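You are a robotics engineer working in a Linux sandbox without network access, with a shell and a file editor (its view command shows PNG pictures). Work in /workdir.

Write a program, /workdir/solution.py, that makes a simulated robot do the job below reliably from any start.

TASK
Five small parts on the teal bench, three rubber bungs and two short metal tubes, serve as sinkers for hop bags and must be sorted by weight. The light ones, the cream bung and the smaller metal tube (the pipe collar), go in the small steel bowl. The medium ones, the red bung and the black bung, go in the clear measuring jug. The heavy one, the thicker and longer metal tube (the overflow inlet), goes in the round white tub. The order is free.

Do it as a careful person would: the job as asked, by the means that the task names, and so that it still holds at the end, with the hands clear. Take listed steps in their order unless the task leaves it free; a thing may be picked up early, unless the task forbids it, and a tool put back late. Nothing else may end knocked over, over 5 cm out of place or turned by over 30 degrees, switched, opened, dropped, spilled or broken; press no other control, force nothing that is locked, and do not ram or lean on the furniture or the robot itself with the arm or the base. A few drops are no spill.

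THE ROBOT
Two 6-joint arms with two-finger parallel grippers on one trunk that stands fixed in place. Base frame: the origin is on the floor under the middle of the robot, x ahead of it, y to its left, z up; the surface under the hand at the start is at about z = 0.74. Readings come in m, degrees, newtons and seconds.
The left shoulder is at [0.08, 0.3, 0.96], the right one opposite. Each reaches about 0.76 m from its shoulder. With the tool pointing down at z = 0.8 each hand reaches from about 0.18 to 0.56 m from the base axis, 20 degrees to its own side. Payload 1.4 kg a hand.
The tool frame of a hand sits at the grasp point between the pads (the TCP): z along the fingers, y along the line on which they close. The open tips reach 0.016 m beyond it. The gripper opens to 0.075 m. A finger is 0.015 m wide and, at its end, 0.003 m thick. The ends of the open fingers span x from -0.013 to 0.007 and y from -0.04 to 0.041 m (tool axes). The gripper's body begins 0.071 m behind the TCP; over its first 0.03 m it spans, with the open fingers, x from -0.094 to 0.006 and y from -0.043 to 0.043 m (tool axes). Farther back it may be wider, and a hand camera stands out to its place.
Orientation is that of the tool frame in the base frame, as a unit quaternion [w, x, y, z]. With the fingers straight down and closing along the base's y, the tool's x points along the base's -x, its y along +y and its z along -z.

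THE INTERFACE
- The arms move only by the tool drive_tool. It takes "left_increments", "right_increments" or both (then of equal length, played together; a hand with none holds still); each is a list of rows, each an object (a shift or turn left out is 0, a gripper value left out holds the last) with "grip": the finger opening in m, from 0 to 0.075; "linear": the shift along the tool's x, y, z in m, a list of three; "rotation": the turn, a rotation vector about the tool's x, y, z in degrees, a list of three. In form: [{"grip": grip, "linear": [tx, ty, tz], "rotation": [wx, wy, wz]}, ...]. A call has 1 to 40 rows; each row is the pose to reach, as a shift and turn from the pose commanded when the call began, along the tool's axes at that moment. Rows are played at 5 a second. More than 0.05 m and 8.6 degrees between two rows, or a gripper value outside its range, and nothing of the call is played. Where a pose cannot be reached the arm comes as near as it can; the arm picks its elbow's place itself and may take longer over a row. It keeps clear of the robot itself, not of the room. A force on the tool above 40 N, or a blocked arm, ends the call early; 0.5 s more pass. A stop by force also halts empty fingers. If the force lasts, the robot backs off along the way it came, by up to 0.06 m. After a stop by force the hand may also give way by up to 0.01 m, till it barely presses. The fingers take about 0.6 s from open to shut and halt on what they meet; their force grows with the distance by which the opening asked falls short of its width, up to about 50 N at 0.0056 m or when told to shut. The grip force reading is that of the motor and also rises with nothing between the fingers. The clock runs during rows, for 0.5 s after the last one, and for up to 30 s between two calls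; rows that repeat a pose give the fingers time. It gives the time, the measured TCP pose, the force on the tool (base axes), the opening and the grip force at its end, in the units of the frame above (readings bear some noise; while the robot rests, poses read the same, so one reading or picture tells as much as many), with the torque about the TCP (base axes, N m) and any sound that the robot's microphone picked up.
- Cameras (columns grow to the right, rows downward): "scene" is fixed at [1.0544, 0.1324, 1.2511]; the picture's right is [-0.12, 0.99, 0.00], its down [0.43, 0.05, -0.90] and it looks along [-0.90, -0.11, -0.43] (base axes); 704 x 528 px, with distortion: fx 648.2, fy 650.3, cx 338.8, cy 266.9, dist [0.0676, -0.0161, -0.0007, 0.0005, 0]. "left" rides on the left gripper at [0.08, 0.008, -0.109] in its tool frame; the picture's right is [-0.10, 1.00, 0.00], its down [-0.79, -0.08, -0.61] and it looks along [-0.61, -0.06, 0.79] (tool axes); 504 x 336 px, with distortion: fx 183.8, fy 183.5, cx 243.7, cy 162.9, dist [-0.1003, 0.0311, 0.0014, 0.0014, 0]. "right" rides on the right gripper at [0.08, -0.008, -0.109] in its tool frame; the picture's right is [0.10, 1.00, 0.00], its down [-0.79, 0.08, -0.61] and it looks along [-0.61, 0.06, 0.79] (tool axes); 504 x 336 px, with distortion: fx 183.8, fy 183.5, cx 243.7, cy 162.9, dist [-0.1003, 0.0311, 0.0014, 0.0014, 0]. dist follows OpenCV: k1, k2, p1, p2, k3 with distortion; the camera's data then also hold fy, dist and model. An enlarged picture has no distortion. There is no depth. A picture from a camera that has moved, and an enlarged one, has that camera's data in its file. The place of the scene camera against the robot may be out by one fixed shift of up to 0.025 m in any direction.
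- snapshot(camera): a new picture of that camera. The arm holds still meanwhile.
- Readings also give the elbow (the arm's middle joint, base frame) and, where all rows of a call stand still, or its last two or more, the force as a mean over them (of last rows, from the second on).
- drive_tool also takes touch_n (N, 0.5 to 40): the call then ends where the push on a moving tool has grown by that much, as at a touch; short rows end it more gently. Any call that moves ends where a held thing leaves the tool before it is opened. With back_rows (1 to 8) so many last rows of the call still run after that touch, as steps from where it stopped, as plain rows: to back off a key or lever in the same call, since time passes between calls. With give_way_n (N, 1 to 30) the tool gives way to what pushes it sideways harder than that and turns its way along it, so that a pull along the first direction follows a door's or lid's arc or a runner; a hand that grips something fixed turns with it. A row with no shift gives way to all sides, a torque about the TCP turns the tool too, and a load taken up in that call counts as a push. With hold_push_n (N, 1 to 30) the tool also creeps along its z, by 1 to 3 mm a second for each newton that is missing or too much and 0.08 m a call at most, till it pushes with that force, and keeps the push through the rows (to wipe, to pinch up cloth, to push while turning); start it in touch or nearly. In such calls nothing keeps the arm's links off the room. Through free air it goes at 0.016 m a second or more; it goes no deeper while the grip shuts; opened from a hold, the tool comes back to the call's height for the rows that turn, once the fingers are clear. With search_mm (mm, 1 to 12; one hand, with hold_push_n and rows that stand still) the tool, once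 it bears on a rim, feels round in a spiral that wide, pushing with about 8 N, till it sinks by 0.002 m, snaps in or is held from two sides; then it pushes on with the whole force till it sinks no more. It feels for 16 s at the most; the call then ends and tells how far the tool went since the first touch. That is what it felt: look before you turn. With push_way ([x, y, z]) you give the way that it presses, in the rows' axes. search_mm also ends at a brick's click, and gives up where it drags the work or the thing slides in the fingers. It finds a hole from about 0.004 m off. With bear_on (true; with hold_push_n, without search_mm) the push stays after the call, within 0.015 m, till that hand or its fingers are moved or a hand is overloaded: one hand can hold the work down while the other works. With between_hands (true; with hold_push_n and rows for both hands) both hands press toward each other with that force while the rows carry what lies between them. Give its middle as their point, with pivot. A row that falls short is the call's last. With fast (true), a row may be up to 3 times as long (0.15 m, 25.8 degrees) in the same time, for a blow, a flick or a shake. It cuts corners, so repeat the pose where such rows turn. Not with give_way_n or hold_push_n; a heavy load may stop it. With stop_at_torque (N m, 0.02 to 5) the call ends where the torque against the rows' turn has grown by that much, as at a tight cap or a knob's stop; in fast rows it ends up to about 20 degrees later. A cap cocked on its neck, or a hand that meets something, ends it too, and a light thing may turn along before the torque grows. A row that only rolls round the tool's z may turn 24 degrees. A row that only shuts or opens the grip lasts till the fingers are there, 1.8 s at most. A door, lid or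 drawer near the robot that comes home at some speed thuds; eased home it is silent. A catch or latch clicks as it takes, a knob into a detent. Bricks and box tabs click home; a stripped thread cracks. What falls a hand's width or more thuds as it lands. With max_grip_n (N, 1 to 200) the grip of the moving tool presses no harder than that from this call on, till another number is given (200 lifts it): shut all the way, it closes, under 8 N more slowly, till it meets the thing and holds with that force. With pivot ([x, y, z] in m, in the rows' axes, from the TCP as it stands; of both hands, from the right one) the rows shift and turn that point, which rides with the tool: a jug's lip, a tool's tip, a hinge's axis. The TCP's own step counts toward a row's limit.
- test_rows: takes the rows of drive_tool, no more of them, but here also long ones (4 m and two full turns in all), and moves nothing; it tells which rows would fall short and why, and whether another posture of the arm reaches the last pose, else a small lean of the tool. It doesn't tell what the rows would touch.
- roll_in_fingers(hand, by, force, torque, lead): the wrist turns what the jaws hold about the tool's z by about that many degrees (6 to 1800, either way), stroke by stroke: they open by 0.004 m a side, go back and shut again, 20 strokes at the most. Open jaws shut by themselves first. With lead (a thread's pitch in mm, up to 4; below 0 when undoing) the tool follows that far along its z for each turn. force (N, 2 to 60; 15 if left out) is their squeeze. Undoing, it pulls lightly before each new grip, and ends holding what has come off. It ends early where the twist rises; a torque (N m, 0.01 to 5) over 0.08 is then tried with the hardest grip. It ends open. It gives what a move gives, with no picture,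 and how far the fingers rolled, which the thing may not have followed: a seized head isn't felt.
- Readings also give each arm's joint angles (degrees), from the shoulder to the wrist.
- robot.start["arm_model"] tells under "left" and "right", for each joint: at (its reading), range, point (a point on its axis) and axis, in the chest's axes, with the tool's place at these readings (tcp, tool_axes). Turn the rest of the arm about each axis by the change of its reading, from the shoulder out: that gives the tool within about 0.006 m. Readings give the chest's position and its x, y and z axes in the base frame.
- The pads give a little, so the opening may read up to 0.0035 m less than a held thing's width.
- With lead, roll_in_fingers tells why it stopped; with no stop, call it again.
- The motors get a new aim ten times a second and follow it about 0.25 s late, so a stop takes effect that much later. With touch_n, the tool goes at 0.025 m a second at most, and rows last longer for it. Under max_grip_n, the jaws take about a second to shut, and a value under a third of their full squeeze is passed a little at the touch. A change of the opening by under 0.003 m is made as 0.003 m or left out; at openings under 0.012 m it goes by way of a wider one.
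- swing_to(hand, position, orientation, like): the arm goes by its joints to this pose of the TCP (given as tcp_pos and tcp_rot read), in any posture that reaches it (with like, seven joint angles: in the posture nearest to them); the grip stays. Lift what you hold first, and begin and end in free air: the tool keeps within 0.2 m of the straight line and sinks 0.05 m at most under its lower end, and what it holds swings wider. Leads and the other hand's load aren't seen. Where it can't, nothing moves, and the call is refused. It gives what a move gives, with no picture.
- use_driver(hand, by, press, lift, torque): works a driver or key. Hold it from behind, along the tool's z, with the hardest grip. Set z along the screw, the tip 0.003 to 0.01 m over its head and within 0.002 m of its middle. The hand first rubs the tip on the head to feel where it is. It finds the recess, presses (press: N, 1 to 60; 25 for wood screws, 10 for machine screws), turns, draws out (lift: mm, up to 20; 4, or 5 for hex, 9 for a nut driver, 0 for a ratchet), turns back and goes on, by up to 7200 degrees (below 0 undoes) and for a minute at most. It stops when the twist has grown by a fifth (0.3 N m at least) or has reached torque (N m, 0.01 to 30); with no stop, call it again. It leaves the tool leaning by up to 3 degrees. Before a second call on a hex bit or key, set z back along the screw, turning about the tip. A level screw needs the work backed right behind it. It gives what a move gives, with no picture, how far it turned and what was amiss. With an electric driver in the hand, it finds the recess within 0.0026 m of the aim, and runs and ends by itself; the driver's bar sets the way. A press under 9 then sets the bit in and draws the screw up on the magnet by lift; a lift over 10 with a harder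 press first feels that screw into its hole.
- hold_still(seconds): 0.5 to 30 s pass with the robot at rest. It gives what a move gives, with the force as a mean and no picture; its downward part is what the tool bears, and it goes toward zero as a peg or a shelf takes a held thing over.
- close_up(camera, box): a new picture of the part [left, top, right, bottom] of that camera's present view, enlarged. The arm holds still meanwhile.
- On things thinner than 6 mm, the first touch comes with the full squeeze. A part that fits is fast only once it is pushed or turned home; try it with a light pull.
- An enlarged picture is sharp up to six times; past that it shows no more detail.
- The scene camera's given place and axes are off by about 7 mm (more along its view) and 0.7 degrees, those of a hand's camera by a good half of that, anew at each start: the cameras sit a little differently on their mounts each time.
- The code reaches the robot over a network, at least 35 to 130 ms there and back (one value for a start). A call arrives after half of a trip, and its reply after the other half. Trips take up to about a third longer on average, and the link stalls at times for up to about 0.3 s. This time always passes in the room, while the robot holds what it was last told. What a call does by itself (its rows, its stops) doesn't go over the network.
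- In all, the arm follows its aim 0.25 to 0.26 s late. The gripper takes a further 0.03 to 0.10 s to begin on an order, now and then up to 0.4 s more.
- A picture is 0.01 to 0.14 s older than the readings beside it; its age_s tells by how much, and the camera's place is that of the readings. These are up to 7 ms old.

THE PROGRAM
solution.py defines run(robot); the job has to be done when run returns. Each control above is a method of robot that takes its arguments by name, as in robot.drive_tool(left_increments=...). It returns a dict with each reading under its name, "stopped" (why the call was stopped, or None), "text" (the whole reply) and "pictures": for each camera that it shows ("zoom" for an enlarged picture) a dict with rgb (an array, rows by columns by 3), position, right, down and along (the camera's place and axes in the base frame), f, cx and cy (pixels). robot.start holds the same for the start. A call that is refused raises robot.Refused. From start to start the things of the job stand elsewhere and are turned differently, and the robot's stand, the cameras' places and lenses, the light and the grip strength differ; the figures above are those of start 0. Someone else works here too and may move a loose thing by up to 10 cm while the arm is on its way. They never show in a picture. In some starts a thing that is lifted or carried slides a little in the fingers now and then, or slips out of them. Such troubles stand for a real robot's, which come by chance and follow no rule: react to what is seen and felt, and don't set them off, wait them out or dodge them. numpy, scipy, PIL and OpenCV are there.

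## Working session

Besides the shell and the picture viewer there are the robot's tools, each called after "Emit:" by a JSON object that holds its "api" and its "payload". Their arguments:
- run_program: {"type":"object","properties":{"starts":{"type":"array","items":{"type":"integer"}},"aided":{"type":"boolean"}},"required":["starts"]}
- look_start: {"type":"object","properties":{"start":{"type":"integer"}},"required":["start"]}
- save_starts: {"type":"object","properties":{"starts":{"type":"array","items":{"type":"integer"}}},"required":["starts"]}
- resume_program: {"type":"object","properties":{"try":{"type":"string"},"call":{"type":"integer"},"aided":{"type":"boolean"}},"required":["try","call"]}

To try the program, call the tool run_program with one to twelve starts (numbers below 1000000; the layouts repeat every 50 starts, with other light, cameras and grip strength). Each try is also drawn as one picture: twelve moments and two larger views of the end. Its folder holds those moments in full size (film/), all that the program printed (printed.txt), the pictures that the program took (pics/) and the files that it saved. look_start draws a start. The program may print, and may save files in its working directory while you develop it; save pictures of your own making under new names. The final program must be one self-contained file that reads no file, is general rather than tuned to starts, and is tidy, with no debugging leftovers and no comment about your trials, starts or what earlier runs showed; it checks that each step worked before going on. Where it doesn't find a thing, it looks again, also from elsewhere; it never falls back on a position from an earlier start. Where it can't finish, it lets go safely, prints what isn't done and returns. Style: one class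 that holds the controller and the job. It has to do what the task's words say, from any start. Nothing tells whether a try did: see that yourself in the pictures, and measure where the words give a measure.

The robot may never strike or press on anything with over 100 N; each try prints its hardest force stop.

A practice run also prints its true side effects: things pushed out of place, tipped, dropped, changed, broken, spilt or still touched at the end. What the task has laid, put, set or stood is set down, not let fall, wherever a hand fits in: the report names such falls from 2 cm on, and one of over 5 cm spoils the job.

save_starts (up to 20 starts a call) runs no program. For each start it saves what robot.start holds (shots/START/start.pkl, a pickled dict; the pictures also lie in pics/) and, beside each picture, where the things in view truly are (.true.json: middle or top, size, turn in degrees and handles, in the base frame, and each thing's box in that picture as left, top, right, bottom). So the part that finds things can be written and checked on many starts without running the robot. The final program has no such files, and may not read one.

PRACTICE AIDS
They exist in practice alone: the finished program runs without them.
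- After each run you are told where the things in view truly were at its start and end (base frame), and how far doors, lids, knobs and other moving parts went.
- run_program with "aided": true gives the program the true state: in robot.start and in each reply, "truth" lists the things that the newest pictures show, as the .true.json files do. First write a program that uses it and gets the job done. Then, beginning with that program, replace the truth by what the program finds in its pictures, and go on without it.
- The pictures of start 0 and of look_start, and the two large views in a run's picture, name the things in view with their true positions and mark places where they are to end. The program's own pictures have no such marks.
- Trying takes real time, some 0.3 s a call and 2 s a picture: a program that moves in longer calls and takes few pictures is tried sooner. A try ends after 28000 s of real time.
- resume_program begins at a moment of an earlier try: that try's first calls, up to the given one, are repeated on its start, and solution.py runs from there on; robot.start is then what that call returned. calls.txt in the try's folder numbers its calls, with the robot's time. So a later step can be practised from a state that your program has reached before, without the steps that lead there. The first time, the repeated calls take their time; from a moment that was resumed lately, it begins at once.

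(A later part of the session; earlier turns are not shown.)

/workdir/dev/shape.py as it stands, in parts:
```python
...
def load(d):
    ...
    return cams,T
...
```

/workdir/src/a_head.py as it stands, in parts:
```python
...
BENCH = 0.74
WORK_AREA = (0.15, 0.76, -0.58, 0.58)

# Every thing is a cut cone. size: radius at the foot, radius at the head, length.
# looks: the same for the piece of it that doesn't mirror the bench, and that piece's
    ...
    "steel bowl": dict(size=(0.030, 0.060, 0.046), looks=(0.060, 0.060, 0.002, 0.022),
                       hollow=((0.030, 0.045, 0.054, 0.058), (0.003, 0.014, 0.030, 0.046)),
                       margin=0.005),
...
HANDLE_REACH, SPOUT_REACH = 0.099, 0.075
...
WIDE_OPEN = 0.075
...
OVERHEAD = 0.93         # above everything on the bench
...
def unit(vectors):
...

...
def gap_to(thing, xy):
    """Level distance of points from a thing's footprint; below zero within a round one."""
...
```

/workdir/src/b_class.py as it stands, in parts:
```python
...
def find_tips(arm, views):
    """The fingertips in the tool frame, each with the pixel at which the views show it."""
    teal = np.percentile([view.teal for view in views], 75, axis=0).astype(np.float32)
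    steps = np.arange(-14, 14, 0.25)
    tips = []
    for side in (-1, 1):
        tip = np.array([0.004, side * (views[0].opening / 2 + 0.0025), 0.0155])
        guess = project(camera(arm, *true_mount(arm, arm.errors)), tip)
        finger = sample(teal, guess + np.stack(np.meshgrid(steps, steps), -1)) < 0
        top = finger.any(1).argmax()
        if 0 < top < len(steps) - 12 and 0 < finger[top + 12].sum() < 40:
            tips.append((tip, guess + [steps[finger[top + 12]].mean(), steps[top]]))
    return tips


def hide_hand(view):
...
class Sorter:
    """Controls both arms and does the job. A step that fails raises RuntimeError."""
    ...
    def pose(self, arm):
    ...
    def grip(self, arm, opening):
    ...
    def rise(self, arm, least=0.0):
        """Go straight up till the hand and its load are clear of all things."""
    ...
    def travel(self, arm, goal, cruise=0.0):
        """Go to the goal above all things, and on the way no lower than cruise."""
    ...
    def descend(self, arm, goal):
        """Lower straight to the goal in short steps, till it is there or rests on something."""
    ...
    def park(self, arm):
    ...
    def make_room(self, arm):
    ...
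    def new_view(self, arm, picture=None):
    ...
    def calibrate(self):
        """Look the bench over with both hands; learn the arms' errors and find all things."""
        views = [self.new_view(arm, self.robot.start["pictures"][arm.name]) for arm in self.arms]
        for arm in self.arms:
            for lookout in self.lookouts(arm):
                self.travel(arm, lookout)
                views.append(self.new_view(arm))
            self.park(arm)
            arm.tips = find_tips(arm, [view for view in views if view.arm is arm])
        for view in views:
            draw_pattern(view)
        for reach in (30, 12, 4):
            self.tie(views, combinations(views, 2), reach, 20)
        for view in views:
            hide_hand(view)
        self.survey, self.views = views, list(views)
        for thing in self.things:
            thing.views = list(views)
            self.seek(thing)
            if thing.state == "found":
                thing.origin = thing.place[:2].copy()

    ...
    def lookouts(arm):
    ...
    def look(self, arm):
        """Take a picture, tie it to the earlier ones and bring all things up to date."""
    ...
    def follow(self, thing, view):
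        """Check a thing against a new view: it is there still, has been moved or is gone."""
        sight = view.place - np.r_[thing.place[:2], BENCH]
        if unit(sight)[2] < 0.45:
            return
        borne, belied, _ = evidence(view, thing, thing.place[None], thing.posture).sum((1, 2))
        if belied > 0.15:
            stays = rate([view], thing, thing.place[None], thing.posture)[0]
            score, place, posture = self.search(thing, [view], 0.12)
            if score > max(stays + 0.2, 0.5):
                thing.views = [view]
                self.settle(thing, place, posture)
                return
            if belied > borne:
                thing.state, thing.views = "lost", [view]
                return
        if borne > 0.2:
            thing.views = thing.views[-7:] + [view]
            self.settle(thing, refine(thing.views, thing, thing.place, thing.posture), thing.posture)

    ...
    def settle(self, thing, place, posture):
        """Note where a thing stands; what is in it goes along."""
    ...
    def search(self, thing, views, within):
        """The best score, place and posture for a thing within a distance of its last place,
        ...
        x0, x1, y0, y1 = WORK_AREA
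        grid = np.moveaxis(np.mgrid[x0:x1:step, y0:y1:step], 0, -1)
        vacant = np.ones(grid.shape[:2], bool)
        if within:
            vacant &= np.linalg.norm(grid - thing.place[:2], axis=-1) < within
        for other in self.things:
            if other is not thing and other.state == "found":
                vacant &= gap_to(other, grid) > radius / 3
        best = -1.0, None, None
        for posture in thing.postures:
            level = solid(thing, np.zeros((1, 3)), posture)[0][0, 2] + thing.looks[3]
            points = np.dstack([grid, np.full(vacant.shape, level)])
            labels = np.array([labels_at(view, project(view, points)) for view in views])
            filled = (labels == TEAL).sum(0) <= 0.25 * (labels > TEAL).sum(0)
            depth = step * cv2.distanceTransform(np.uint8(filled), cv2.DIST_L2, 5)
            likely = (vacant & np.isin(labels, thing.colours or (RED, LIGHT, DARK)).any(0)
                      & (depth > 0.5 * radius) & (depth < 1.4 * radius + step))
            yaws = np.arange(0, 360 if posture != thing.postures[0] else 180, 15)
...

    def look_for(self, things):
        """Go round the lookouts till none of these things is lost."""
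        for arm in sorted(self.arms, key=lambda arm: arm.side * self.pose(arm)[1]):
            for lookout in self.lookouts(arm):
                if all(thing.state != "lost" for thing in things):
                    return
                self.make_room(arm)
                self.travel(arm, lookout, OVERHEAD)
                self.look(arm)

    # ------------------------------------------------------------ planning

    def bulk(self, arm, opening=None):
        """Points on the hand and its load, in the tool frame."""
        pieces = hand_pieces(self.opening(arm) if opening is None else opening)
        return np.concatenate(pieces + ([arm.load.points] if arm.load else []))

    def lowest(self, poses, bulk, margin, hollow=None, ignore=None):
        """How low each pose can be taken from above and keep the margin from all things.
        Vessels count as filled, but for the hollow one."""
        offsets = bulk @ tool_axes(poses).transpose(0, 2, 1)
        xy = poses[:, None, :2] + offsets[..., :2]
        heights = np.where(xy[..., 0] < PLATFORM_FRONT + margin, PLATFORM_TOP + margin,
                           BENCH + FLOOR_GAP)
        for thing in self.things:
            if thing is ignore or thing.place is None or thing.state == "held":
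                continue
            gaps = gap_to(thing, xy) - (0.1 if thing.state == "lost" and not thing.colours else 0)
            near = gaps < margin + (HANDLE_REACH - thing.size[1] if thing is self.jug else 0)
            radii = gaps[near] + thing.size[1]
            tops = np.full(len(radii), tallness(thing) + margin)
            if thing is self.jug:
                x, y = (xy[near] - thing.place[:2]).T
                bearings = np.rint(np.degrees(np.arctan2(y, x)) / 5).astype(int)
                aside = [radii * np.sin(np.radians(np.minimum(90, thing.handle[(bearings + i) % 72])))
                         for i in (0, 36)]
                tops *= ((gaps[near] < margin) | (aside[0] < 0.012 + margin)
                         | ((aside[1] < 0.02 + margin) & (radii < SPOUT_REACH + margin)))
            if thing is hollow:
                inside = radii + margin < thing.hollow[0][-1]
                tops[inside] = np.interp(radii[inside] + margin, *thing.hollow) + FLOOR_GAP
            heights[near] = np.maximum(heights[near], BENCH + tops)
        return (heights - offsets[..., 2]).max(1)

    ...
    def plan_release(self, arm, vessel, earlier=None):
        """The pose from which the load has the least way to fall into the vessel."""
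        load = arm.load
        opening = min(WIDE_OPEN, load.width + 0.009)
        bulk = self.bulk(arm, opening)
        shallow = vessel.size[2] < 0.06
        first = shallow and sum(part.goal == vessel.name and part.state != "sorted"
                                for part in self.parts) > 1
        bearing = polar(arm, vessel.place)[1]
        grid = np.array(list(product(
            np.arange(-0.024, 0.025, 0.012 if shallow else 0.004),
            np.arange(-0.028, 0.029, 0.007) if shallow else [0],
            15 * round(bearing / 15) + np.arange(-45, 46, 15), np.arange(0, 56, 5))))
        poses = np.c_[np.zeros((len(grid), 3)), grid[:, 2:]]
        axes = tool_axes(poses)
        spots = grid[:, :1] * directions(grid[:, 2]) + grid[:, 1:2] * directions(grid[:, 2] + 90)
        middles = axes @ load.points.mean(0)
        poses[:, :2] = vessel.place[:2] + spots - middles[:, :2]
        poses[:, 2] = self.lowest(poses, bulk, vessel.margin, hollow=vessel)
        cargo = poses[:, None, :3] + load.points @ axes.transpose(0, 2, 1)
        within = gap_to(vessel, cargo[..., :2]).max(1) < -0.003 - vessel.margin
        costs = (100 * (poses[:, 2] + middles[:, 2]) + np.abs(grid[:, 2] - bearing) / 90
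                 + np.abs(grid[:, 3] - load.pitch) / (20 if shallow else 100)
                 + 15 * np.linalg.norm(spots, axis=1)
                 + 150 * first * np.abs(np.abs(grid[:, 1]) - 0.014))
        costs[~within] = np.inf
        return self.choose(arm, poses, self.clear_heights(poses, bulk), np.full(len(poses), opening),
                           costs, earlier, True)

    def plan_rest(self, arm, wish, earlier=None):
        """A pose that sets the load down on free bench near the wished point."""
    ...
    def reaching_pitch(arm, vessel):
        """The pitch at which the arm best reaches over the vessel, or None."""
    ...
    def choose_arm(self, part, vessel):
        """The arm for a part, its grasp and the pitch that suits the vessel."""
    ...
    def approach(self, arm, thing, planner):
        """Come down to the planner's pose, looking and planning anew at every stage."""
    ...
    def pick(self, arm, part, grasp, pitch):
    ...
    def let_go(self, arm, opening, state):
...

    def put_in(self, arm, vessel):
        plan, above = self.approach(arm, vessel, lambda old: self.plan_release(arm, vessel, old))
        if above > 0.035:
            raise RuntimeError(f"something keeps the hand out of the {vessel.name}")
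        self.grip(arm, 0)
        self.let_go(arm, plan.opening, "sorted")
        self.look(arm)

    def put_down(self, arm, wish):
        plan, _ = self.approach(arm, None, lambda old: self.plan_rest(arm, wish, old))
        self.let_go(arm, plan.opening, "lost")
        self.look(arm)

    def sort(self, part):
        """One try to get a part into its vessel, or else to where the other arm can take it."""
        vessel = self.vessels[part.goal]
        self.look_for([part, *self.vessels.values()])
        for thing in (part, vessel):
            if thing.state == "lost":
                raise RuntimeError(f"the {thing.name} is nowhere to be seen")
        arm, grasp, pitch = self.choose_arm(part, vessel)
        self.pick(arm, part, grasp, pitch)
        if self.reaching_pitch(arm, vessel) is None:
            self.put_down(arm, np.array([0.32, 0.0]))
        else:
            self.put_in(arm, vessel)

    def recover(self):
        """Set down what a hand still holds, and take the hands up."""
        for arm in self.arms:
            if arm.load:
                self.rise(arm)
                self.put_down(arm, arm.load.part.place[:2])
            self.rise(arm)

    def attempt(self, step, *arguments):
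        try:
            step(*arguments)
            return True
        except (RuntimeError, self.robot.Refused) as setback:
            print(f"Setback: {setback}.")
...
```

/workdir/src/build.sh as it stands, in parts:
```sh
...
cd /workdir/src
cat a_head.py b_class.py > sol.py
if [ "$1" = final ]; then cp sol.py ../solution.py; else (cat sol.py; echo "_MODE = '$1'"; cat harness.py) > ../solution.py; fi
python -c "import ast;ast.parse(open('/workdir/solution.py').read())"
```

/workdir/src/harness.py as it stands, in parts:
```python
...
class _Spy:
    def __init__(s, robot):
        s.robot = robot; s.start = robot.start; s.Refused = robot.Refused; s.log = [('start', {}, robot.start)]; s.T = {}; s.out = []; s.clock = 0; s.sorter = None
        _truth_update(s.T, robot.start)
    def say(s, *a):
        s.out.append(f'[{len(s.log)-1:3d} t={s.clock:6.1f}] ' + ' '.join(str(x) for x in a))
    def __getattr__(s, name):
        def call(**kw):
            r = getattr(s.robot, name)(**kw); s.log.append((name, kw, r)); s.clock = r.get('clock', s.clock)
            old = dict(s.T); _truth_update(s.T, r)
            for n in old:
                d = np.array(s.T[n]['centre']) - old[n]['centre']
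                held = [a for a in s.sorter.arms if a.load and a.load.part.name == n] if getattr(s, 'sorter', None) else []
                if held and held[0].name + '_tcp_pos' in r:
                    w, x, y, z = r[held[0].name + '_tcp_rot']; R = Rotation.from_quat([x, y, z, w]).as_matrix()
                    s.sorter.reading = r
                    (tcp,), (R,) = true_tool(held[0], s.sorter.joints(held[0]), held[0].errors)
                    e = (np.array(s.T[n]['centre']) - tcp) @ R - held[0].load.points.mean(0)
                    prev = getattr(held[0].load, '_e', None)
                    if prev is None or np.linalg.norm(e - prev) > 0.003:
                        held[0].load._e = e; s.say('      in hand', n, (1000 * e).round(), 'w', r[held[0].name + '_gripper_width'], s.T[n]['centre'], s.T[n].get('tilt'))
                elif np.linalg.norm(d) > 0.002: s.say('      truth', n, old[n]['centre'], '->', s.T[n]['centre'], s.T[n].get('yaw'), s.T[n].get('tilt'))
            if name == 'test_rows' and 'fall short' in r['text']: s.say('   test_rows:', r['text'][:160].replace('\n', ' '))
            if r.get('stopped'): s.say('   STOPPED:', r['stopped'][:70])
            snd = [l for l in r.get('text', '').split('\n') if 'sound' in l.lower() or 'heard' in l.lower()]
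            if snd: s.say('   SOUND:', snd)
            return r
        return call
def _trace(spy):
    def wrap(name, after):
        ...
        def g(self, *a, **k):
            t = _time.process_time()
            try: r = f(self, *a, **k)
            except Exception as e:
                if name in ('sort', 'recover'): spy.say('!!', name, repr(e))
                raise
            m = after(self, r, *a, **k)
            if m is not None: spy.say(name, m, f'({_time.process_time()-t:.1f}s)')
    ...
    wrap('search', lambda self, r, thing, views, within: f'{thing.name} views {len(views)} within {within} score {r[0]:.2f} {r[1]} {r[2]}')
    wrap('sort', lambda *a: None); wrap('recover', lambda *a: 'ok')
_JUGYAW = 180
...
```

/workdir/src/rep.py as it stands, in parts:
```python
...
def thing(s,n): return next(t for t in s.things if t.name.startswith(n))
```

```bash
cd /workdir/src; cp a_head.py /tmp/a_head.012; cp b_class.py /tmp/b_class.012
python - <<'E'
import re
p='b_class.py';s=open(p).read()
def rep(a,b,n=1):
    global s
    assert s.count(a)==n,(a,s.count(a))
    s=s.replace(a,b)
rep('''    """The fingertips in the tool frame, each with the pixel at which the views show it."""
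    teal = np.percentile([view.teal for view in views], 75, axis=0).astype(np.float32)
    steps = np.arange(-14, 14, 0.25)
''','''    """The fingertips in the tool frame, each with the pixel at which the views show it."""
    teal = np.percentile([view.teal for view in views], 90, axis=0).astype(np.float32)
    steps = np.arange(-16, 16, 0.25)
''')
rep('''    tips = []
    for side in (-1, 1):''','''    tips, tops = [], []
    for side in (-1, 1):''')
rep('''steps[top]]))
    return tips
''','''steps[top]]))
            tops.append(steps[top])
    return tips if tips and np.ptp(tops) < 3 else []
''')
rep('''                self.travel(arm, lookout)
                views.append(self.new_view(arm))
            self.park(arm)
''','''                self.attempt(self.travel, arm, lookout)
                views.append(self.new_view(arm))
            self.attempt(self.park, arm)
''')
rep('''        if unit(sight)[2] < 0.45:
''','''        if unit(sight)[2] < 0.45 and np.linalg.norm(sight) > 0.2:
''')
rep('''            if score > max(stays + 0.2, 0.5):
''','''            if score > max(stays + 0.15, 0.25 + 2.5 * np.linalg.norm((place - thing.place)[:2])):
''')
rep('''        best = -1.0, None, None
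''','''        best = -np.inf, thing.place, thing.posture
''')
rep('''            near = gaps < margin + (HANDLE_REACH - thing.size[1] if thing is self.jug else 0)
''','''            if thing.state == "sorted":
                gaps += margin
            near = gaps < margin + (HANDLE_REACH - thing.size[1] if thing is self.jug else 0)
''')
rep('''np.arange(-0.028, 0.029, 0.007) if shallow else [0]''','''np.arange(-0.028, 0.029, 0.004) if shallow else [0]''')
rep('''np.abs(np.abs(grid[:, 1]) - 0.014))''','''np.abs(np.abs(grid[:, 1]) - 0.016))''')
i=s.index('    def put_in(self, arm, vessel):')
s=s[:i]+'''    def put_in(self, arm, vessel):
        part = arm.load.part
        plan, above = self.approach(arm, vessel, lambda old: self.plan_release(arm, vessel, old))
        if above > 0.035:
            raise RuntimeError(f"something keeps the hand out of the {vessel.name}")
        self.grip(arm, 0)
        self.let_go(arm, plan.opening, "sorted")
        self.check_sorted(part, [self.look(arm)], 0.15)

    def put_down(self, arm, wish):
        plan, _ = self.approach(arm, None, lambda old: self.plan_rest(arm, wish, old))
        self.let_go(arm, plan.opening, "lost")
        self.look(arm)

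    def put_down_here(self, arm):
        goal = self.pose(arm)
        goal[2] = self.lowest(goal[None], self.bulk(arm), 0)[0]
        self.descend(arm, goal)
        self.let_go(arm, min(WIDE_OPEN, arm.load.width + 0.012), "lost")

    def free_hands(self):
        """Set what a hand still holds back down, and take the hands up."""
        for arm in self.arms:
            self.rise(arm)
            if arm.load:
                self.put_down(arm, arm.load.part.place[:2])

    def sort(self, part):
        """One try to get a part into its vessel, or else to where the other arm can take it."""
        vessel = self.vessels[part.goal]
        self.free_hands()
        self.look_for([part, *self.vessels.values()])
        if vessel.state == "lost":
            raise RuntimeError(f"the {vessel.name} is nowhere to be seen")
        if part.state == "lost":
            if part.place is None or gap_to(vessel, part.place[:2]) > 0:
                raise RuntimeError(f"the {part.name} is nowhere to be seen")
            print(f"The {part.name} left the hand over the {vessel.name} and isn't on the bench.")
            part.state = "sorted"
            return
        arm, grasp, pitch = self.choose_arm(part, vessel)
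        self.pick(arm, part, grasp, pitch)
        if self.reaching_pitch(arm, vessel) is None:
            self.put_down(arm, np.array(BETWEEN_ARMS))
        else:
            self.put_in(arm, vessel)

    def check_sorted(self, part, views, within):
        score, place, posture = self.search(part, views, within)
        if score > 0.7:
            part.views = list(views)
            self.settle(part, place, posture)
            raise RuntimeError(f"the {part.name} lies outside the {part.goal}")

    def inspect(self):
        """Look the bench over once more: no part may be left on it."""
        views = [self.look(arm) for arm in self.tour(2)]
        for part in self.parts:
            self.check_sorted(part, views, None)

    def attempt(self, step, *arguments):
        try:
            step(*arguments)
            return True
        except (RuntimeError, self.robot.Refused) as setback:
            print(f"Setback: {setback}.")
            return False

    def unsorted(self):
        return [part for part in self.parts if part.state != "sorted"]

    def work(self):
        self.calibrate()
        for _ in range(3):
            for part in self.unsorted():
                for _ in range(3):
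                    if part.state != "sorted":
                        self.attempt(self.sort, part)
            if not self.unsorted() and self.attempt(self.inspect):
                break
        self.attempt(self.free_hands)
        for arm in self.arms:
            if arm.load:
                self.attempt(self.put_down_here, arm)
            self.attempt(self.park, arm)
        for part in self.unsorted():
            print(f"Not done: the {part.name} is not in the {part.goal}.")


def run(robot):
    Sorter(robot).work()
'''
i=s.index('    def look_for(self, things):');j=s.index('    # ------------------------------------------------------------ planning')
s=s[:i]+'''    def tour(self, stride=1):
        """Take the hands round their lookouts, and yield the arm at each one."""
        for arm in sorted(self.arms, key=lambda arm: arm.side * self.pose(arm)[1]):
            self.make_room(arm)
            for lookout in self.lookouts(arm)[::stride]:
                if self.attempt(self.travel, arm, lookout, OVERHEAD):
                    yield arm

    def look_for(self, things):
        """Look from ever new places till none of these things is lost."""
        tour = self.tour()
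        while any(thing.state == "lost" for thing in things) and (arm := next(tour, None)):
            self.look(arm)

'''+s[j:]
open(p,'w').write(s)
p='a_head.py';s=open(p).read()
rep('(0.003, 0.014, 0.030, 0.046)','(0.006, 0.014, 0.030, 0.046)')
rep('''WORK_AREA = (0.15, 0.76, -0.58, 0.58)
''','''WORK_AREA = (0.15, 0.76, -0.58, 0.58)
BETWEEN_ARMS = (0.32, 0.0)
''')
open(p,'w').write(s)
p='harness.py';s=open(p).read()
rep('''            r = getattr(s.robot, name)(**kw); s.log''','''            kw = s.inject(name, kw)
            r = getattr(s.robot, name)(**kw); s.log''')
rep('''    def __getattr__(s, name):''','''    def inject(s, name, kw):
        if name != 'drive_tool' or not _DROP or s.sorter is None: return kw
        for a in s.sorter.arms:
            key = a.name + '_increments'
            if a.load and key in kw and 'linear' in kw[key][0] and len(kw[key]) > 3:
                p = a.load.part
                if not hasattr(p, '_drop'): p._drop = int(s.rng.choice([1, 2, 2, 2])) if s.rng.random() < _DROP else 0
                p._drop -= 1
                if p._drop == 0:
                    m = int(s.rng.integers(2, max(3, int(0.8 * len(kw[key])))))
                    rows = [dict(r) for r in kw[key][:m]]
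                    rows += [dict(rows[-1])]
                    rows[-2]['grip'] = min(0.075, a.load.width + 0.012)
                    r = s.robot.drive_tool(**{key: rows}); s.say('   INJECTED DROP', p.name, r[a.name + '_tcp_pos'], r['stopped'], [l for l in r['text'].split('\\n') if 'sound' in l.lower() or 'heard' in l.lower()])
                    return {key: [dict(grip=0.0)] * 3}
        return kw
    def __getattr__(s, name):''')
rep('''s.sorter = None
''','''s.sorter = None; s.rng = np.random.default_rng()
''')
rep("wrap('recover', lambda *a: 'ok')","wrap('inspect', lambda *a: 'ok')")
rep("('sort', 'recover')","('sort', 'inspect')")
open(p,'w').write(s)
E
sed -i "s/echo \"_MODE = '\$1'\";/echo \"_MODE = '\$1'; _DROP = \${2:-0}\";/" build.sh; cat build.sh; ./build.sh work 0.6; grep -n "_DROP =" ../solution.py
```

```text
#!/bin/bash
# usage: build.sh final | build.sh MODE
cd /workdir/src
cat a_head.py b_class.py > sol.py
if [ "$1" = final ]; then cp sol.py ../solution.py; else (cat sol.py; echo "_MODE = '$1'; _DROP = ${2:-0}"; cat harness.py) > ../solution.py; fi
python -c "import ast;ast.parse(open('/workdir/solution.py').read())"
1192:_MODE = 'work'; _DROP = 0.6
```

Emit:
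{"api": "run_program", "payload": {"starts": [0,6,19,2], "aided": true}}

```text
start 0: the program ran to its end; ended at 763 s after 651 calls; force stops 0; side effects: none; picture: runs/013_start0/film.png
truly, at the start (base frame, m): pipe collar middle [0.31, 0.27, 0.749], turned -90.0 degrees; weighing bowl middle [0.445, 0.331, 0.763], turned -166.0 degrees; rubber bung middle [0.327, 0.199, 0.754], turned 122.0 degrees; rubber bung middle [0.197, -0.086, 0.754], turned -31.0 degrees; measuring jug middle [0.523, 0.073, 0.812], turned 100.0 degrees; rubber bung middle [0.272, 0.108, 0.754], turned 48.0 degrees; overflow inlet middle [0.3, -0.14, 0.753], turned -90.0 degrees; grist tub middle [0.478, -0.131, 0.783], turned -169.0 degrees; yeast glass middle [0.595, -0.31, 0.79], turned -90.0 degrees; teaspoon middle [0.47, -0.47, 0.747], turned -85.0 degrees; lid middle [0.625, -0.11, 0.829], turned -83.0 degrees; hop jar middle [0.625, -0.11, 0.786], turned -83.0 degrees; grain scoop middle [0.665, 0.13, 0.761], turned -87.0 degrees; lid middle [0.55, -0.64, 0.859], turned -102.0 degrees; malt jar middle [0.55, -0.64, 0.801], turned -102.0 degrees; beer bottle middle [0.78, -0.38, 0.853], turned -67.0 degrees
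truly, at the end (base frame, m): pipe collar middle [0.358, 0.335, 0.749], turned 90.0 degrees; weighing bowl middle [0.445, 0.331, 0.763], turned -166.0 degrees; rubber bung middle [0.447, 0.315, 0.761], turned 136.0 degrees; measuring jug middle [0.526, 0.071, 0.812], turned 100.0 degrees; overflow inlet middle [0.48, -0.134, 0.757], turned -76.0 degrees; grist tub middle [0.478, -0.131, 0.783], turned -169.0 degrees; teaspoon middle [0.47, -0.47, 0.747], turned -85.0 degrees; lid middle [0.55, -0.64, 0.859], turned -102.0 degrees; yeast glass middle [0.595, -0.31, 0.79], turned -90.0 degrees; malt jar middle [0.55, -0.64, 0.801], turned -102.0 degrees; crown cap middle [0.64, -0.5, 0.743], turned -90.0 degrees
truly, parts that move: kitchen scale tare button slides from 0 (shut) to 2 (open) mm: -0 at the start, -0 to -0 on the way, -0 at the end; dial turns from 0 (shut) to 355 (open) degrees: 0 at the start, 0 to 0 on the way, 0 at the end
Setback: the pipe collar slipped out of the fingers.
Setback: the pipe collar is not in sight.
Setback: the pipe collar is not in sight.
Setback: the overflow inlet slipped out of the fingers.
Setback: the pipe collar is not in sight.
Setback: the pipe collar is not in sight.
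Setback: the pipe collar is not in sight.
Setback: the left hand doesn't get to its place.
Setback: the pipe collar is not in sight.
Setback: the pipe collar is not in sight.
Not done: the pipe collar is not in the steel bowl.
calls 650 clock 763.0 cpu 122

start 6: the program ran to its end; ended at 447 s after 364 calls; force stops 0; side effects: none; picture: runs/013_start6/film.png
truly, at the start (base frame, m): pipe collar middle [0.31, 0.27, 0.749], turned -90.0 degrees; weighing bowl middle [0.408, 0.407, 0.763], turned -96.0 degrees; rubber bung middle [0.274, 0.115, 0.754], turned -37.0 degrees; rubber bung middle [0.19, -0.084, 0.754], turned 100.0 degrees; measuring jug middle [0.488, 0.082, 0.812], turned -18.0 degrees; rubber bung middle [0.307, -0.049, 0.754], turned 54.0 degrees; overflow inlet middle [0.3, -0.14, 0.753], turned -90.0 degrees; grist tub middle [0.471, -0.114, 0.783], turned 17.0 degrees; yeast glass middle [0.595, -0.31, 0.79], turned -90.0 degrees; teaspoon middle [0.47, -0.47, 0.747], turned -85.0 degrees; lid middle [0.625, -0.11, 0.829], turned -83.0 degrees; hop jar middle [0.625, -0.11, 0.786], turned -83.0 degrees; grain scoop middle [0.665, 0.13, 0.761], turned -87.0 degrees; lid middle [0.55, -0.64, 0.859], turned -102.0 degrees; kitchen scale tare button middle [0.714, -0.125, 0.759], slid to -0.0 (shut 0.0, open 0.002); malt jar middle [0.55, -0.64, 0.801], turned -102.0 degrees
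truly, at the end (base frame, m): pipe collar middle [0.413, 0.388, 0.756], turned -75.0 degrees; weighing bowl middle [0.408, 0.407, 0.763], turned -96.0 degrees; rubber bung middle [0.4, 0.422, 0.761], turned 23.0 degrees; measuring jug middle [0.488, 0.082, 0.812], turned -18.0 degrees; overflow inlet middle [0.472, -0.117, 0.757], turned -60.0 degrees; grist tub middle [0.471, -0.114, 0.783], turned 17.0 degrees; teaspoon middle [0.47, -0.47, 0.747], turned -85.0 degrees; lid middle [0.55, -0.64, 0.859], turned -102.0 degrees; yeast glass middle [0.595, -0.31, 0.79], turned -90.0 degrees; malt jar middle [0.55, -0.64, 0.801], turned -102.0 degrees; crown cap middle [0.64, -0.44, 0.743], turned -90.0 degrees; crown cap middle [0.64, -0.5, 0.743], turned -90.0 degrees
truly, parts that move: kitchen scale tare button slides from 0 (shut) to 2 (open) mm: -0 at the start, -0 to -0 on the way, -0 at the end; capper bell slides from 0 (shut) to 32 (open) mm: 0 at the start, 0 to 0 on the way, 0 at the end
Setback: the cream bung slipped out of the fingers.
Setback: the pipe collar slipped out of the fingers.
calls 363 clock 447.0 cpu 88

start 19: the program ran to its end; ended at 433 s after 363 calls; force stops 0; side effects: none; picture: runs/013_start19/film.png
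truly, at the start (base frame, m): pipe collar middle [0.36, 0.17, 0.749], turned -90.0 degrees; weighing bowl middle [0.53, 0.135, 0.763], turned -113.0 degrees; rubber bung middle [0.32, 0.018, 0.754], turned -127.0 degrees; rubber bung middle [0.275, -0.233, 0.754], turned -91.0 degrees; measuring jug middle [0.499, -0.056, 0.812], turned 32.0 degrees; rubber bung middle [0.294, -0.088, 0.754], turned -151.0 degrees; overflow inlet middle [0.35, -0.24, 0.753], turned -90.0 degrees; grist tub middle [0.476, -0.372, 0.783], turned 82.0 degrees; middle bench drawer middle [0.4, -0.29, 0.628], slid to 0.0 (shut 0.0, open 0.34); yeast glass middle [0.645, -0.41, 0.79], turned -90.0 degrees; lid middle [0.675, -0.21, 0.829], turned -83.0 degrees; hop jar middle [0.675, -0.21, 0.786], turned -83.0 degrees; teaspoon middle [0.52, -0.57, 0.747], turned -85.0 degrees; kitchen scale tare button middle [0.764, -0.225, 0.759], slid to -0.0 (shut 0.0, open 0.002); grain scoop middle [0.715, 0.03, 0.761], turned -87.0 degrees; crown cap middle [0.69, -0.6, 0.743], turned -90.0 degrees
truly, at the end (base frame, m): pipe collar middle [0.526, 0.117, 0.756], turned -101.0 degrees; weighing bowl middle [0.53, 0.135, 0.763], turned -113.0 degrees; rubber bung middle [0.533, 0.15, 0.761], turned -97.0 degrees; measuring jug middle [0.5, -0.056, 0.812], turned 32.0 degrees; overflow inlet middle [0.477, -0.374, 0.757], turned -105.0 degrees; grist tub middle [0.476, -0.372, 0.783], turned 82.0 degrees; teaspoon middle [0.52, -0.57, 0.747], turned -85.0 degrees; middle bench drawer middle [0.4, -0.29, 0.628], slid to 0.0 (shut 0.0, open 0.34); yeast glass middle [0.645, -0.41, 0.79], turned -90.0 degrees
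truly, parts that move: middle bench drawer slides from 0 (shut) to 340 (open) mm: 0 at the start, 0 to 0 on the way, 0 at the end; kitchen scale tare button slides from 0 (shut) to 2 (open) mm: -0 at the start, -0 to -0 on the way, -0 at the end
Setback: the overflow inlet slipped out of the fingers.
Setback: the red bung slipped out of the fingers.
calls 362 clock 432.6 cpu 87

start 2: the program ran to its end; ended at 535 s after 480 calls; force stops 0; side effects: none; picture: runs/013_start2/film.png
truly, at the start (base frame, m): pipe collar middle [0.31, 0.22, 0.749], turned -90.0 degrees; weighing bowl middle [0.441, 0.352, 0.763], turned 132.0 degrees; rubber bung middle [0.385, 0.095, 0.754], turned 164.0 degrees; rubber bung middle [0.395, -0.13, 0.754], turned -79.0 degrees; measuring jug middle [0.474, -0.013, 0.812], turned 179.0 degrees; rubber bung middle [0.295, -0.078, 0.754], turned 74.0 degrees; overflow inlet middle [0.3, -0.19, 0.753], turned -90.0 degrees; grist tub middle [0.447, -0.301, 0.783], turned -4.0 degrees; yeast glass middle [0.595, -0.36, 0.79], turned -90.0 degrees; lid middle [0.625, -0.16, 0.829], turned -83.0 degrees; teaspoon middle [0.47, -0.52, 0.747], turned -85.0 degrees; hop jar middle [0.625, -0.16, 0.786], turned -83.0 degrees; kitchen scale tare button middle [0.714, -0.175, 0.759], slid to -0.0 (shut 0.0, open 0.002); grain scoop middle [0.665, 0.08, 0.761], turned -87.0 degrees; grain bowl middle [0.779, 0.351, 0.79], turned -75.0 degrees; beer bottle middle [0.78, -0.43, 0.853], turned -67.0 degrees
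truly, at the end (base frame, m): pipe collar middle [0.445, 0.333, 0.756], turned -75.0 degrees; weighing bowl middle [0.441, 0.353, 0.763], turned 132.0 degrees; rubber bung middle [0.433, 0.367, 0.761], turned -145.0 degrees; measuring jug middle [0.477, -0.012, 0.812], turned 179.0 degrees; overflow inlet middle [0.453, -0.302, 0.757], turned -89.0 degrees; grist tub middle [0.447, -0.301, 0.783], turned -4.0 degrees; teaspoon middle [0.47, -0.52, 0.747], turned -85.0 degrees; yeast glass middle [0.595, -0.36, 0.79], turned -90.0 degrees; lid middle [0.55, -0.69, 0.859], turned -102.0 degrees; malt jar middle [0.55, -0.69, 0.801], turned -102.0 degrees; crown cap middle [0.64, -0.49, 0.743], turned -90.0 degrees
truly, parts that move: kitchen scale tare button slides from 0 (shut) to 2 (open) mm: -0 at the start, -0 to -0 on the way, -0 at the end
Setback: the cream bung slipped out of the fingers.
Setback: the overflow inlet slipped out of the fingers.
calls 479 clock 535.2 cpu 87
```

```bash
cd /workdir/runs; grep -n "INJECTED" 013*/trace.txt | cut -c1-200; n=$(grep -n "INJECTED DROP pipe" 013_start0/trace.txt | cut -d: -f1); sed -n "$n,+42p" 013_start0/trace.txt | cut -c1-190
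```

```text
013_start0/trace.txt:51:[113 t= 138.6]    INJECTED DROP pipe collar [0.3796, 0.3044, 0.8485] None []
013_start0/trace.txt:127:[226 t= 278.7]    INJECTED DROP overflow inlet [0.3474, -0.1373, 0.8785] None []
013_start19/trace.txt:71:[167 t= 202.9]    INJECTED DROP overflow inlet [0.3435, -0.242, 0.7891] None []
013_start19/trace.txt:138:[285 t= 325.3]    INJECTED DROP red bung [0.2989, -0.2237, 0.8048] None []
013_start2/trace.txt:34:[ 93 t= 119.7]    INJECTED DROP cream bung [0.3882, 0.2203, 0.8054] None []
013_start2/trace.txt:102:[203 t= 249.9]    INJECTED DROP overflow inlet [0.3529, -0.2225, 0.8849] None []
013_start6/trace.txt:26:[ 62 t=  86.9]    INJECTED DROP cream bung [0.2804, 0.1333, 0.8033] None []
013_start6/trace.txt:69:[133 t= 172.6]    INJECTED DROP pipe collar [0.3444, 0.3035, 0.8111] None []
[113 t= 138.6]    INJECTED DROP pipe collar [0.3796, 0.3044, 0.8485] None []
[114 t= 145.7]       in hand pipe collar [41. 29. 82.] w 0.0 [0.358, 0.335, 0.749] 90
[114 t= 145.7] !! sort RuntimeError('the pipe collar slipped out of the fingers')
[117 t= 148.3] search pipe collar views 1 within 0.12 score 0.83 [0.357 0.337 0.728] lying (0.1s)
[117 t= 148.3] look l [ 0.361  0.301  0.95   0.007 -0.133] stray 1.1mm 0.18 tied | white*+2,-4 steel*-1,+2 measu*+1,-0 black*-1,-1 red.-1,-3 overf.+0,-2 pipe*-1,+2 (0.9s)
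[117 t= 148.3] choose_arm === pipe collar [0.357 0.337 0.728] lying left pitch 15 (0.1s)
[118 t= 151.2] grip 0.075 -> 0.0747 0.0N (0.0s)
[121 t= 154.5] look l [ 0.347  0.336  0.929  0.962 37.42 ] stray 0.7mm 0.10 tied | white.+2,-4 steel*-0,+1 measu*+1,-0 black.-1,-1 red.-1,-3 overf.+0,-2 pipe*-1,+2 (0.5s)
[122 t= 154.5] plan_grasp [ 0.345  0.337  0.759  0.24  38.   ] hover 0.810 open 0.043 cost 0.8 (0.0s)
[123 t= 157.3] grip 0.043 -> 0.0448 0.0N (0.0s)
[126 t= 160.1] search pipe collar views 1 within 0.12 score 0.26 [0.371 0.336 0.519] lying (0.1s)
[126 t= 160.1] look l [ 0.347  0.338  0.812  0.352 38.663] stray 0.2mm 0.10 tied | white.+2,-4 steel.-0,+1 measu.+1,-0 black.-1,-1 red.-1,-3 overf.+0,-2 pipe*-1,+2 (0.5s)
[127 t= 160.1] plan_grasp [ 0.346  0.337  0.759 -0.339 38.   ] hover 0.810 open 0.043 cost 0.9 (0.0s)
[132 t= 166.7] descend off [ 0.3  0.3  0.5  0.  -0.1] F [0.7, -0.1, 2.6] elbow 161.1 (0.0s)
[133 t= 166.7] search pipe collar views 1 within 0.12 score -0.05 [ 0.36   0.336 75.061] lying (0.0s)
[133 t= 166.7] look l [ 0.346  0.337  0.759 -0.316 37.891] stray 0.8mm 0.15 tied | white.+2,-4 steel.-0,+1 measu.+1,-0 black.-1,-1 red.-1,-3 overf.+0,-2 pipe? (0.4s)
[137 t= 173.7] search pipe collar views 2 within 0.12 score 0.21 [ 0.459  0.393 17.787] lying (0.0s)
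[137 t= 173.7] look l [ 0.327  0.334  0.952  6.655 10.746] stray 1.1mm 0.11 tied | white*+3,-4 steel*-0,+1 measu*+1,-0 black*-1,-1 red.-1,-3 overf.+0,-2 pipe? (0.8s)
[140 t= 176.5] search pipe collar views 3 within 0.12 score 0.33 [0.358 0.337 0.728] lying (0.0s)
[140 t= 176.5] search pipe collar views 3 within None score 0.23 [  0.557   0.123 154.11 ] lying (0.5s)
[140 t= 176.5] look l [ 0.295  0.392  0.952 21.759 10.126] stray 1.0mm 0.15 tied | white.+3,-4 steel*-0,+1 measu*+2,-1 black.-1,-1 red.-1,-3 overf.+0,-2 pipe? (1.2s)
[143 t= 180.2] search pipe collar views 4 within 0.12 score 0.53 [0.357 0.337 0.46 ] lying (0.0s)
[143 t= 180.2] look l [ 0.355  0.261  0.949 -6.995  9.919] stray 0.9mm 0.19 tied | white*+3,-5 steel*-0,+1 measu*+2,-1 black*-1,-1 red.-1,-3 overf*+1,-3 pipe*-1,+2 (0.8s)
[144 t= 180.2] plan_grasp [ 0.346  0.337  0.759  0.46  38.   ] hover 0.810 open 0.043 cost 1.0 (0.0s)
[147 t= 185.7] look l [ 0.349  0.337  0.814  0.029 38.101] stray 0.3mm 0.03 tied | white.+3,-5 steel.-0,+1 measu.+2,-1 black.-1,-1 red.-1,-3 overf.+1,-3 pipe*-1,+2 (0.4s)
[148 t= 185.7] plan_grasp [ 0.346  0.337  0.759 -0.023 38.   ] hover 0.810 open 0.043 cost 0.9 (0.0s)
[156 t= 196.1] descend off [-0.1 -0.4 -0.3  0.1  0.1] F [0.4, 1.0, 2.7] elbow 161.5 (0.0s)
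[157 t= 196.1] search pipe collar views 1 within 0.12 score -0.91 [ 0.366  0.315 46.555] lying (0.0s)
[157 t= 196.1] look l [ 0.346  0.336  0.758  0.029 38.112] stray 0.6mm 0.23 tied | white.+3,-5 steel.-0,+1 measu.+2,-1 black.-1,-1 red.-1,-3 overf.+1,-3 pipe? (0.3s)
[161 t= 202.9] search pipe collar views 2 within 0.12 score 0.24 [ 0.46   0.394 16.694] lying (0.0s)
[161 t= 202.9] look l [ 0.329  0.333  0.952  6.871 10.701] stray 0.8mm 0.09 tied | white*+3,-5 steel*-0,+1 measu*+2,-1 black*-1,-1 red.-1,-3 overf.+1,-3 pipe? (0.7s)
[164 t= 205.6] search pipe collar views 3 within 0.12 score -inf [ 0.357  0.337 -0.023] lying (0.0s)
[164 t= 205.6] search pipe collar views 3 within None score 0.30 [ 0.162  0.563 90.492] lying (0.5s)
[164 t= 205.6] look l [ 0.294  0.394  0.95  21.776 10.13 ] stray 0.8mm 0.18 tied | white.+3,-5 steel*-0,+2 measu*+2,-2 black.-1,-1 red.-1,-3 overf.+1,-3 pipe? (1.1s)
[167 t= 209.3] search pipe collar views 4 within 0.12 score -inf [ 0.357  0.337 -0.023] lying (0.0s)
[167 t= 209.3] search pipe collar views 4 within None score 0.39 [0.666 0.235 0.604] lying (0.8s)
[167 t= 209.3] look l [ 0.355  0.261  0.95  -6.653 10.029] stray 0.7mm 0.18 tied | white*+3,-5 steel*-0,+2 measu*+2,-1 black*-1,-1 red.-1,-3 overf*+1,-3 pipe? (1.5s)
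[167 t= 209.3] !! sort RuntimeError('the pipe collar is not in sight')
[170 t= 212.6] search pipe collar views 5 within 0.12 score 0.60 [0.357 0.337 0.464] lying (0.1s)
[170 t= 212.6] look l [ 0.36   0.297  0.951 -0.662  0.16 ] stray 1.0mm 0.17 tied | white*+4,-6 steel*-0,+2 measu*+3,-2 black*-1,-1 red.-1,-3 overf.+1,-3 pipe*-1,+2 (0.9s)
[170 t= 212.6] choose_arm === pipe collar [0.357 0.337 0.464] lying left pitch 15 (0.1s)
[171 t= 215.1] grip 0.075 -> 0.0747 0.1N (0.0s)
[174 t= 218.3] look l [ 0.346  0.339  0.929  0.7   37.379] stray 0.7mm 0.11 tied | white.+4,-6 steel*-0,+2 measu*+3,-2 black.-1,-1 red.-1,-3 overf.+1,-3 pipe*-1,+2 (0.5s)
```

```bash
cd /workdir/src; python show.py 013_start0 126 133 157 -l
```

```text
(no output)
```

View /tmp/s.png

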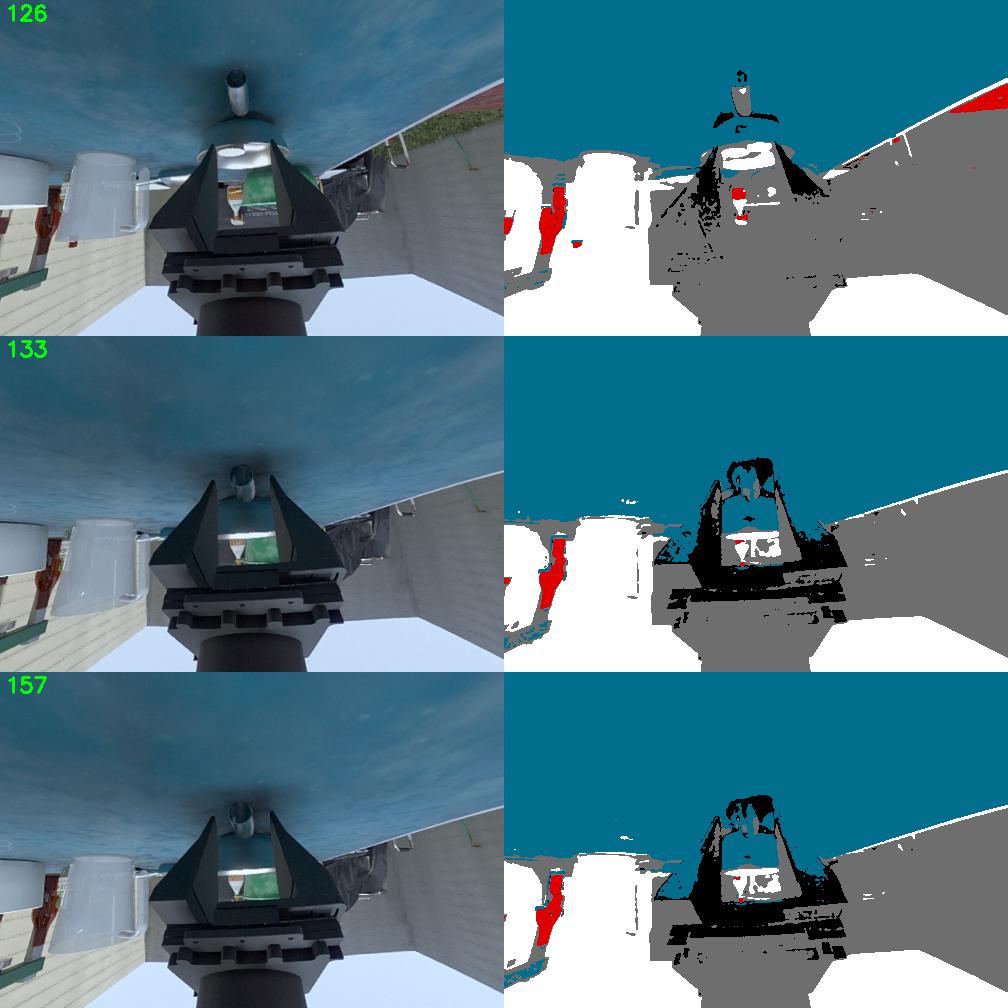

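```bash
cd /workdir/runs; grep -E "INJECTED|===|!!|truth|descend|FREE|search.*None" 013_start2/trace.txt | cut -c1-150 | head -50
```

```text
[ 54 t=  59.5] search white tub views 14 within None score 0.77 [ 0.447 -0.304  0.   ] upright (0.1s)
[ 54 t=  59.5] search steel bowl views 14 within None score 0.96 [0.442 0.352 0.   ] upright (0.2s)
[ 54 t=  59.5] search measuring jug views 14 within None score 0.72 [ 0.49  -0.014  0.   ] upright (0.2s)
[ 54 t=  59.5] search black bung views 14 within None score 0.96 [ 0.295 -0.079  0.   ] upright (0.5s)
[ 54 t=  59.5] search red bung views 14 within None score 0.90 [ 0.396 -0.131  0.   ] upright (0.3s)
[ 54 t=  59.5] search cream bung views 14 within None score 0.93 [0.386 0.094 0.   ] upright (0.4s)
[ 54 t=  59.5] search overflow inlet views 14 within None score 0.92 [ 0.3   -0.191  0.59 ] lying (6.6s)
[ 54 t=  59.5] search pipe collar views 14 within None score 0.95 [ 0.311  0.221 -0.165] lying (4.6s)
[ 54 t=  59.5] choose_arm === cream bung [0.386 0.094 0.   ] upright left pitch 15 (0.4s)
[ 68 t=  95.9]       truth cream bung [0.385, 0.095, 0.754] -> [0.324, 0.111, 0.754] 163.0 0
[ 69 t=  96.9]       truth cream bung [0.324, 0.111, 0.754] -> [0.289, 0.12, 0.754] 166.0 0
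[ 72 t= 100.0] descend off [-0.6  0.2 -0.7 -0.  -0.2] F [0.4, 0.8, 0.9] elbow 109.2 (0.1s)
[ 86 t= 114.7] descend off [ 0.  -0.2  0.6 -0.   0.1] F [0.3, 0.1, 1.4] elbow 138.0 (0.0s)
[ 93 t= 119.7]    INJECTED DROP cream bung [0.3882, 0.2203, 0.8054] None []
[ 94 t= 127.7] !! sort RuntimeError('the cream bung slipped out of the fingers')
[ 99 t= 133.5] choose_arm === cream bung [0.371 0.189 0.   ] upright left pitch 15 (0.5s)
[115 t= 150.8] descend off [-0.  -0.3 -0.  -0.   0.1] F [1.9, 0.9, 2.0] elbow 116.9 (0.0s)
[132 t= 171.5] descend off [-1.2 -0.1 -0.9 -0.1 -0.4] F [-1.1, 0.3, 0.8] elbow 100.9 (0.1s)
[136 t= 176.6]       truth cream bung [0.434, 0.367, 0.768] -> [0.434, 0.367, 0.761] -141.0 0
[139 t= 180.0] choose_arm === pipe collar [ 0.311  0.22  -0.366] lying left pitch 15 (0.1s)
[154 t= 196.5] descend off [ 0.9 -0.1  0.2 -0.2 -0. ] F [-0.7, 0.9, 2.3] elbow 135.2 (0.0s)
[171 t= 216.1] descend off [-0.5 -0.3  0.1 -0.1 -0.2] F [-0.1, 0.2, 1.8] elbow 100.2 (0.0s)
[175 t= 221.2]       truth pipe collar [0.445, 0.333, 0.762] -> [0.445, 0.333, 0.756] -75.0 90
[178 t= 224.6] choose_arm === overflow inlet [ 0.3   -0.191 -0.459] lying right pitch 15 (0.1s)
[196 t= 245.4] descend off [-0.4  0.2 -0.1  0.  -0. ] F [-0.3, 0.5, 1.9] elbow 137.3 (0.0s)
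[199 t= 248.3]       truth overflow inlet [0.3, -0.19, 0.753] -> [0.3, -0.193, 0.753] -91.0 90
[203 t= 249.9]    INJECTED DROP overflow inlet [0.3529, -0.2225, 0.8849] None []
[204 t= 255.8] !! sort RuntimeError('the overflow inlet slipped out of the fingers')
[207 t= 258.2] choose_arm === overflow inlet [ 0.342 -0.215 -1.341] lying right pitch 15 (0.1s)
[233 t= 283.8] descend off [-0.1  0.2  0.6 -0.1  0.3] F [0.6, -0.2, 2.3] elbow 157.8 (0.0s)
[275 t= 321.3] descend off [ 0.5  0.7  0.6  0.2 -0.1] F [0.9, 0.4, 0.5] elbow 132.3 (0.1s)
[279 t= 324.9]       truth overflow inlet [0.453, -0.302, 0.762] -> [0.453, -0.302, 0.757] -89.0 90
[289 t= 334.2] choose_arm === black bung [ 0.295 -0.078  0.   ] upright right pitch 15 (0.5s)
[314 t= 358.2] descend off [-0.8 -0.5  0.7  0.  -0.3] F [-0.2, -0.3, 1.4] elbow 120.8 (0.1s)
[347 t= 390.3] descend off [-0.8  0.3 -1.   0.2  0.1] F [1.6, 1.3, 1.5] elbow 83.7 (0.1s)
[358 t= 399.4]       truth measuring jug [0.474, -0.013, 0.812] -> [0.478, -0.011, 0.812] 179.0 0
[358 t= 399.4]       truth black bung [0.502, -0.006, 0.857] -> [0.513, 0.001, 0.758] 60.0 0
[368 t= 408.2] choose_arm === red bung [ 0.396 -0.131  0.   ] upright right pitch 15 (0.4s)
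[400 t= 437.6] descend off [ 0.5  0.2  0.3  0.1 -0.1] F [-0.3, 0.4, 1.8] elbow 135.6 (0.1s)
[440 t= 474.8] descend off [-0.1 -0.5 -0.1 -0.  -0.1] F [0.2, -0.3, 1.2] elbow 81.9 (0.1s)
[444 t= 478.6]       truth red bung [0.5, -0.009, 0.851] -> [0.49, -0.037, 0.763] -164.0 82
[476 t= 515.7] search cream bung views 6 within None score 0.28 [ 0.157  0.12  -2.958] lying (3.5s)
[476 t= 515.7] search pipe collar views 6 within None score 0.54 [  0.467  -0.514 100.645] lying (2.2s)
[476 t= 515.7] search overflow inlet views 6 within None score 0.59 [ 0.656 -0.542 14.632] lying (2.5s)
[476 t= 515.7] search black bung views 6 within None score 0.47 [ 0.727 -0.584  0.   ] upright (4.6s)
[476 t= 515.7] search red bung views 6 within None score 0.16 [0.604 0.564 0.   ] upright (1.4s)
```

```bash
cd /workdir/runs; for d in 013_start6 013_start19 013_start0; do echo $d; grep -E "truth (pipe|cream|overflow)" $d/trace.txt | cut -c1-110; tail -9 $d/trace.txt | grep search | cut -c1-120; done
```

```text
013_start6
[108 t= 148.8]       truth cream bung [0.401, 0.421, 0.766] -> [0.401, 0.421, 0.761] 24.0 0
[173 t= 223.9]       truth pipe collar [0.413, 0.388, 0.766] -> [0.413, 0.388, 0.756] -75.0 90
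[221 t= 274.8]       truth overflow inlet [0.472, -0.117, 0.761] -> [0.472, -0.117, 0.757] -60.0 90
[360 t= 431.0] search cream bung views 6 within None score 0.34 [0.158 0.133 0.   ] upright (3.1s)
[360 t= 431.0] search pipe collar views 6 within None score 0.53 [ 0.629 -0.493 91.782] lying (2.0s)
[360 t= 431.0] search overflow inlet views 6 within None score 0.50 [ 0.659 -0.495 16.003] lying (2.1s)
[360 t= 431.0] search black bung views 6 within None score 0.40 [  0.16   -0.082 180.324] lying (3.1s)
[360 t= 431.0] search red bung views 6 within None score 0.16 [0.155 0.083 0.   ] upright (0.3s)
013_start19
[100 t= 126.8]       truth cream bung [0.533, 0.15, 0.77] -> [0.533, 0.15, 0.761] -97.0 0
[142 t= 175.2]       truth pipe collar [0.525, 0.112, 0.766] -> [0.526, 0.117, 0.756] -101.0 90
[214 t= 254.1]       truth overflow inlet [0.477, -0.374, 0.759] -> [0.477, -0.374, 0.757] -105.0 90
[359 t= 412.8] search cream bung views 6 within None score 0.24 [0.709 0.123 0.   ] upright (4.3s)
[359 t= 412.8] search pipe collar views 6 within None score 0.49 [  0.518  -0.558 101.459] lying (1.8s)
[359 t= 412.8] search overflow inlet views 6 within None score 0.44 [  0.704  -0.552 156.784] lying (2.3s)
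[359 t= 412.8] search black bung views 6 within None score 0.34 [0.711 0.118 0.   ] upright (3.5s)
[359 t= 412.8] search red bung views 6 within None score 0.16 [0.656 0.511 0.   ] upright (2.5s)
013_start0
[ 88 t= 113.8]       truth cream bung [0.447, 0.315, 0.768] -> [0.447, 0.315, 0.761] 136.0 0
[278 t= 334.2]       truth overflow inlet [0.48, -0.134, 0.759] -> [0.48, -0.134, 0.757] -76.0 90
[644 t= 753.8] search pipe collar views 3 within 0.12 score 0.04 [0.471 0.395 9.498] lying (0.1s)
[644 t= 753.8] search pipe collar views 3 within None score 0.00 [ 0.757  0.334 12.627] lying (0.5s)
[647 t= 757.9] search pipe collar views 4 within 0.12 score 0.00 [ 0.468  0.395 15.555] lying (0.1s)
[647 t= 757.9] search pipe collar views 4 within None score 0.00 [ 0.757  0.334 12.627] lying (1.0s)
```

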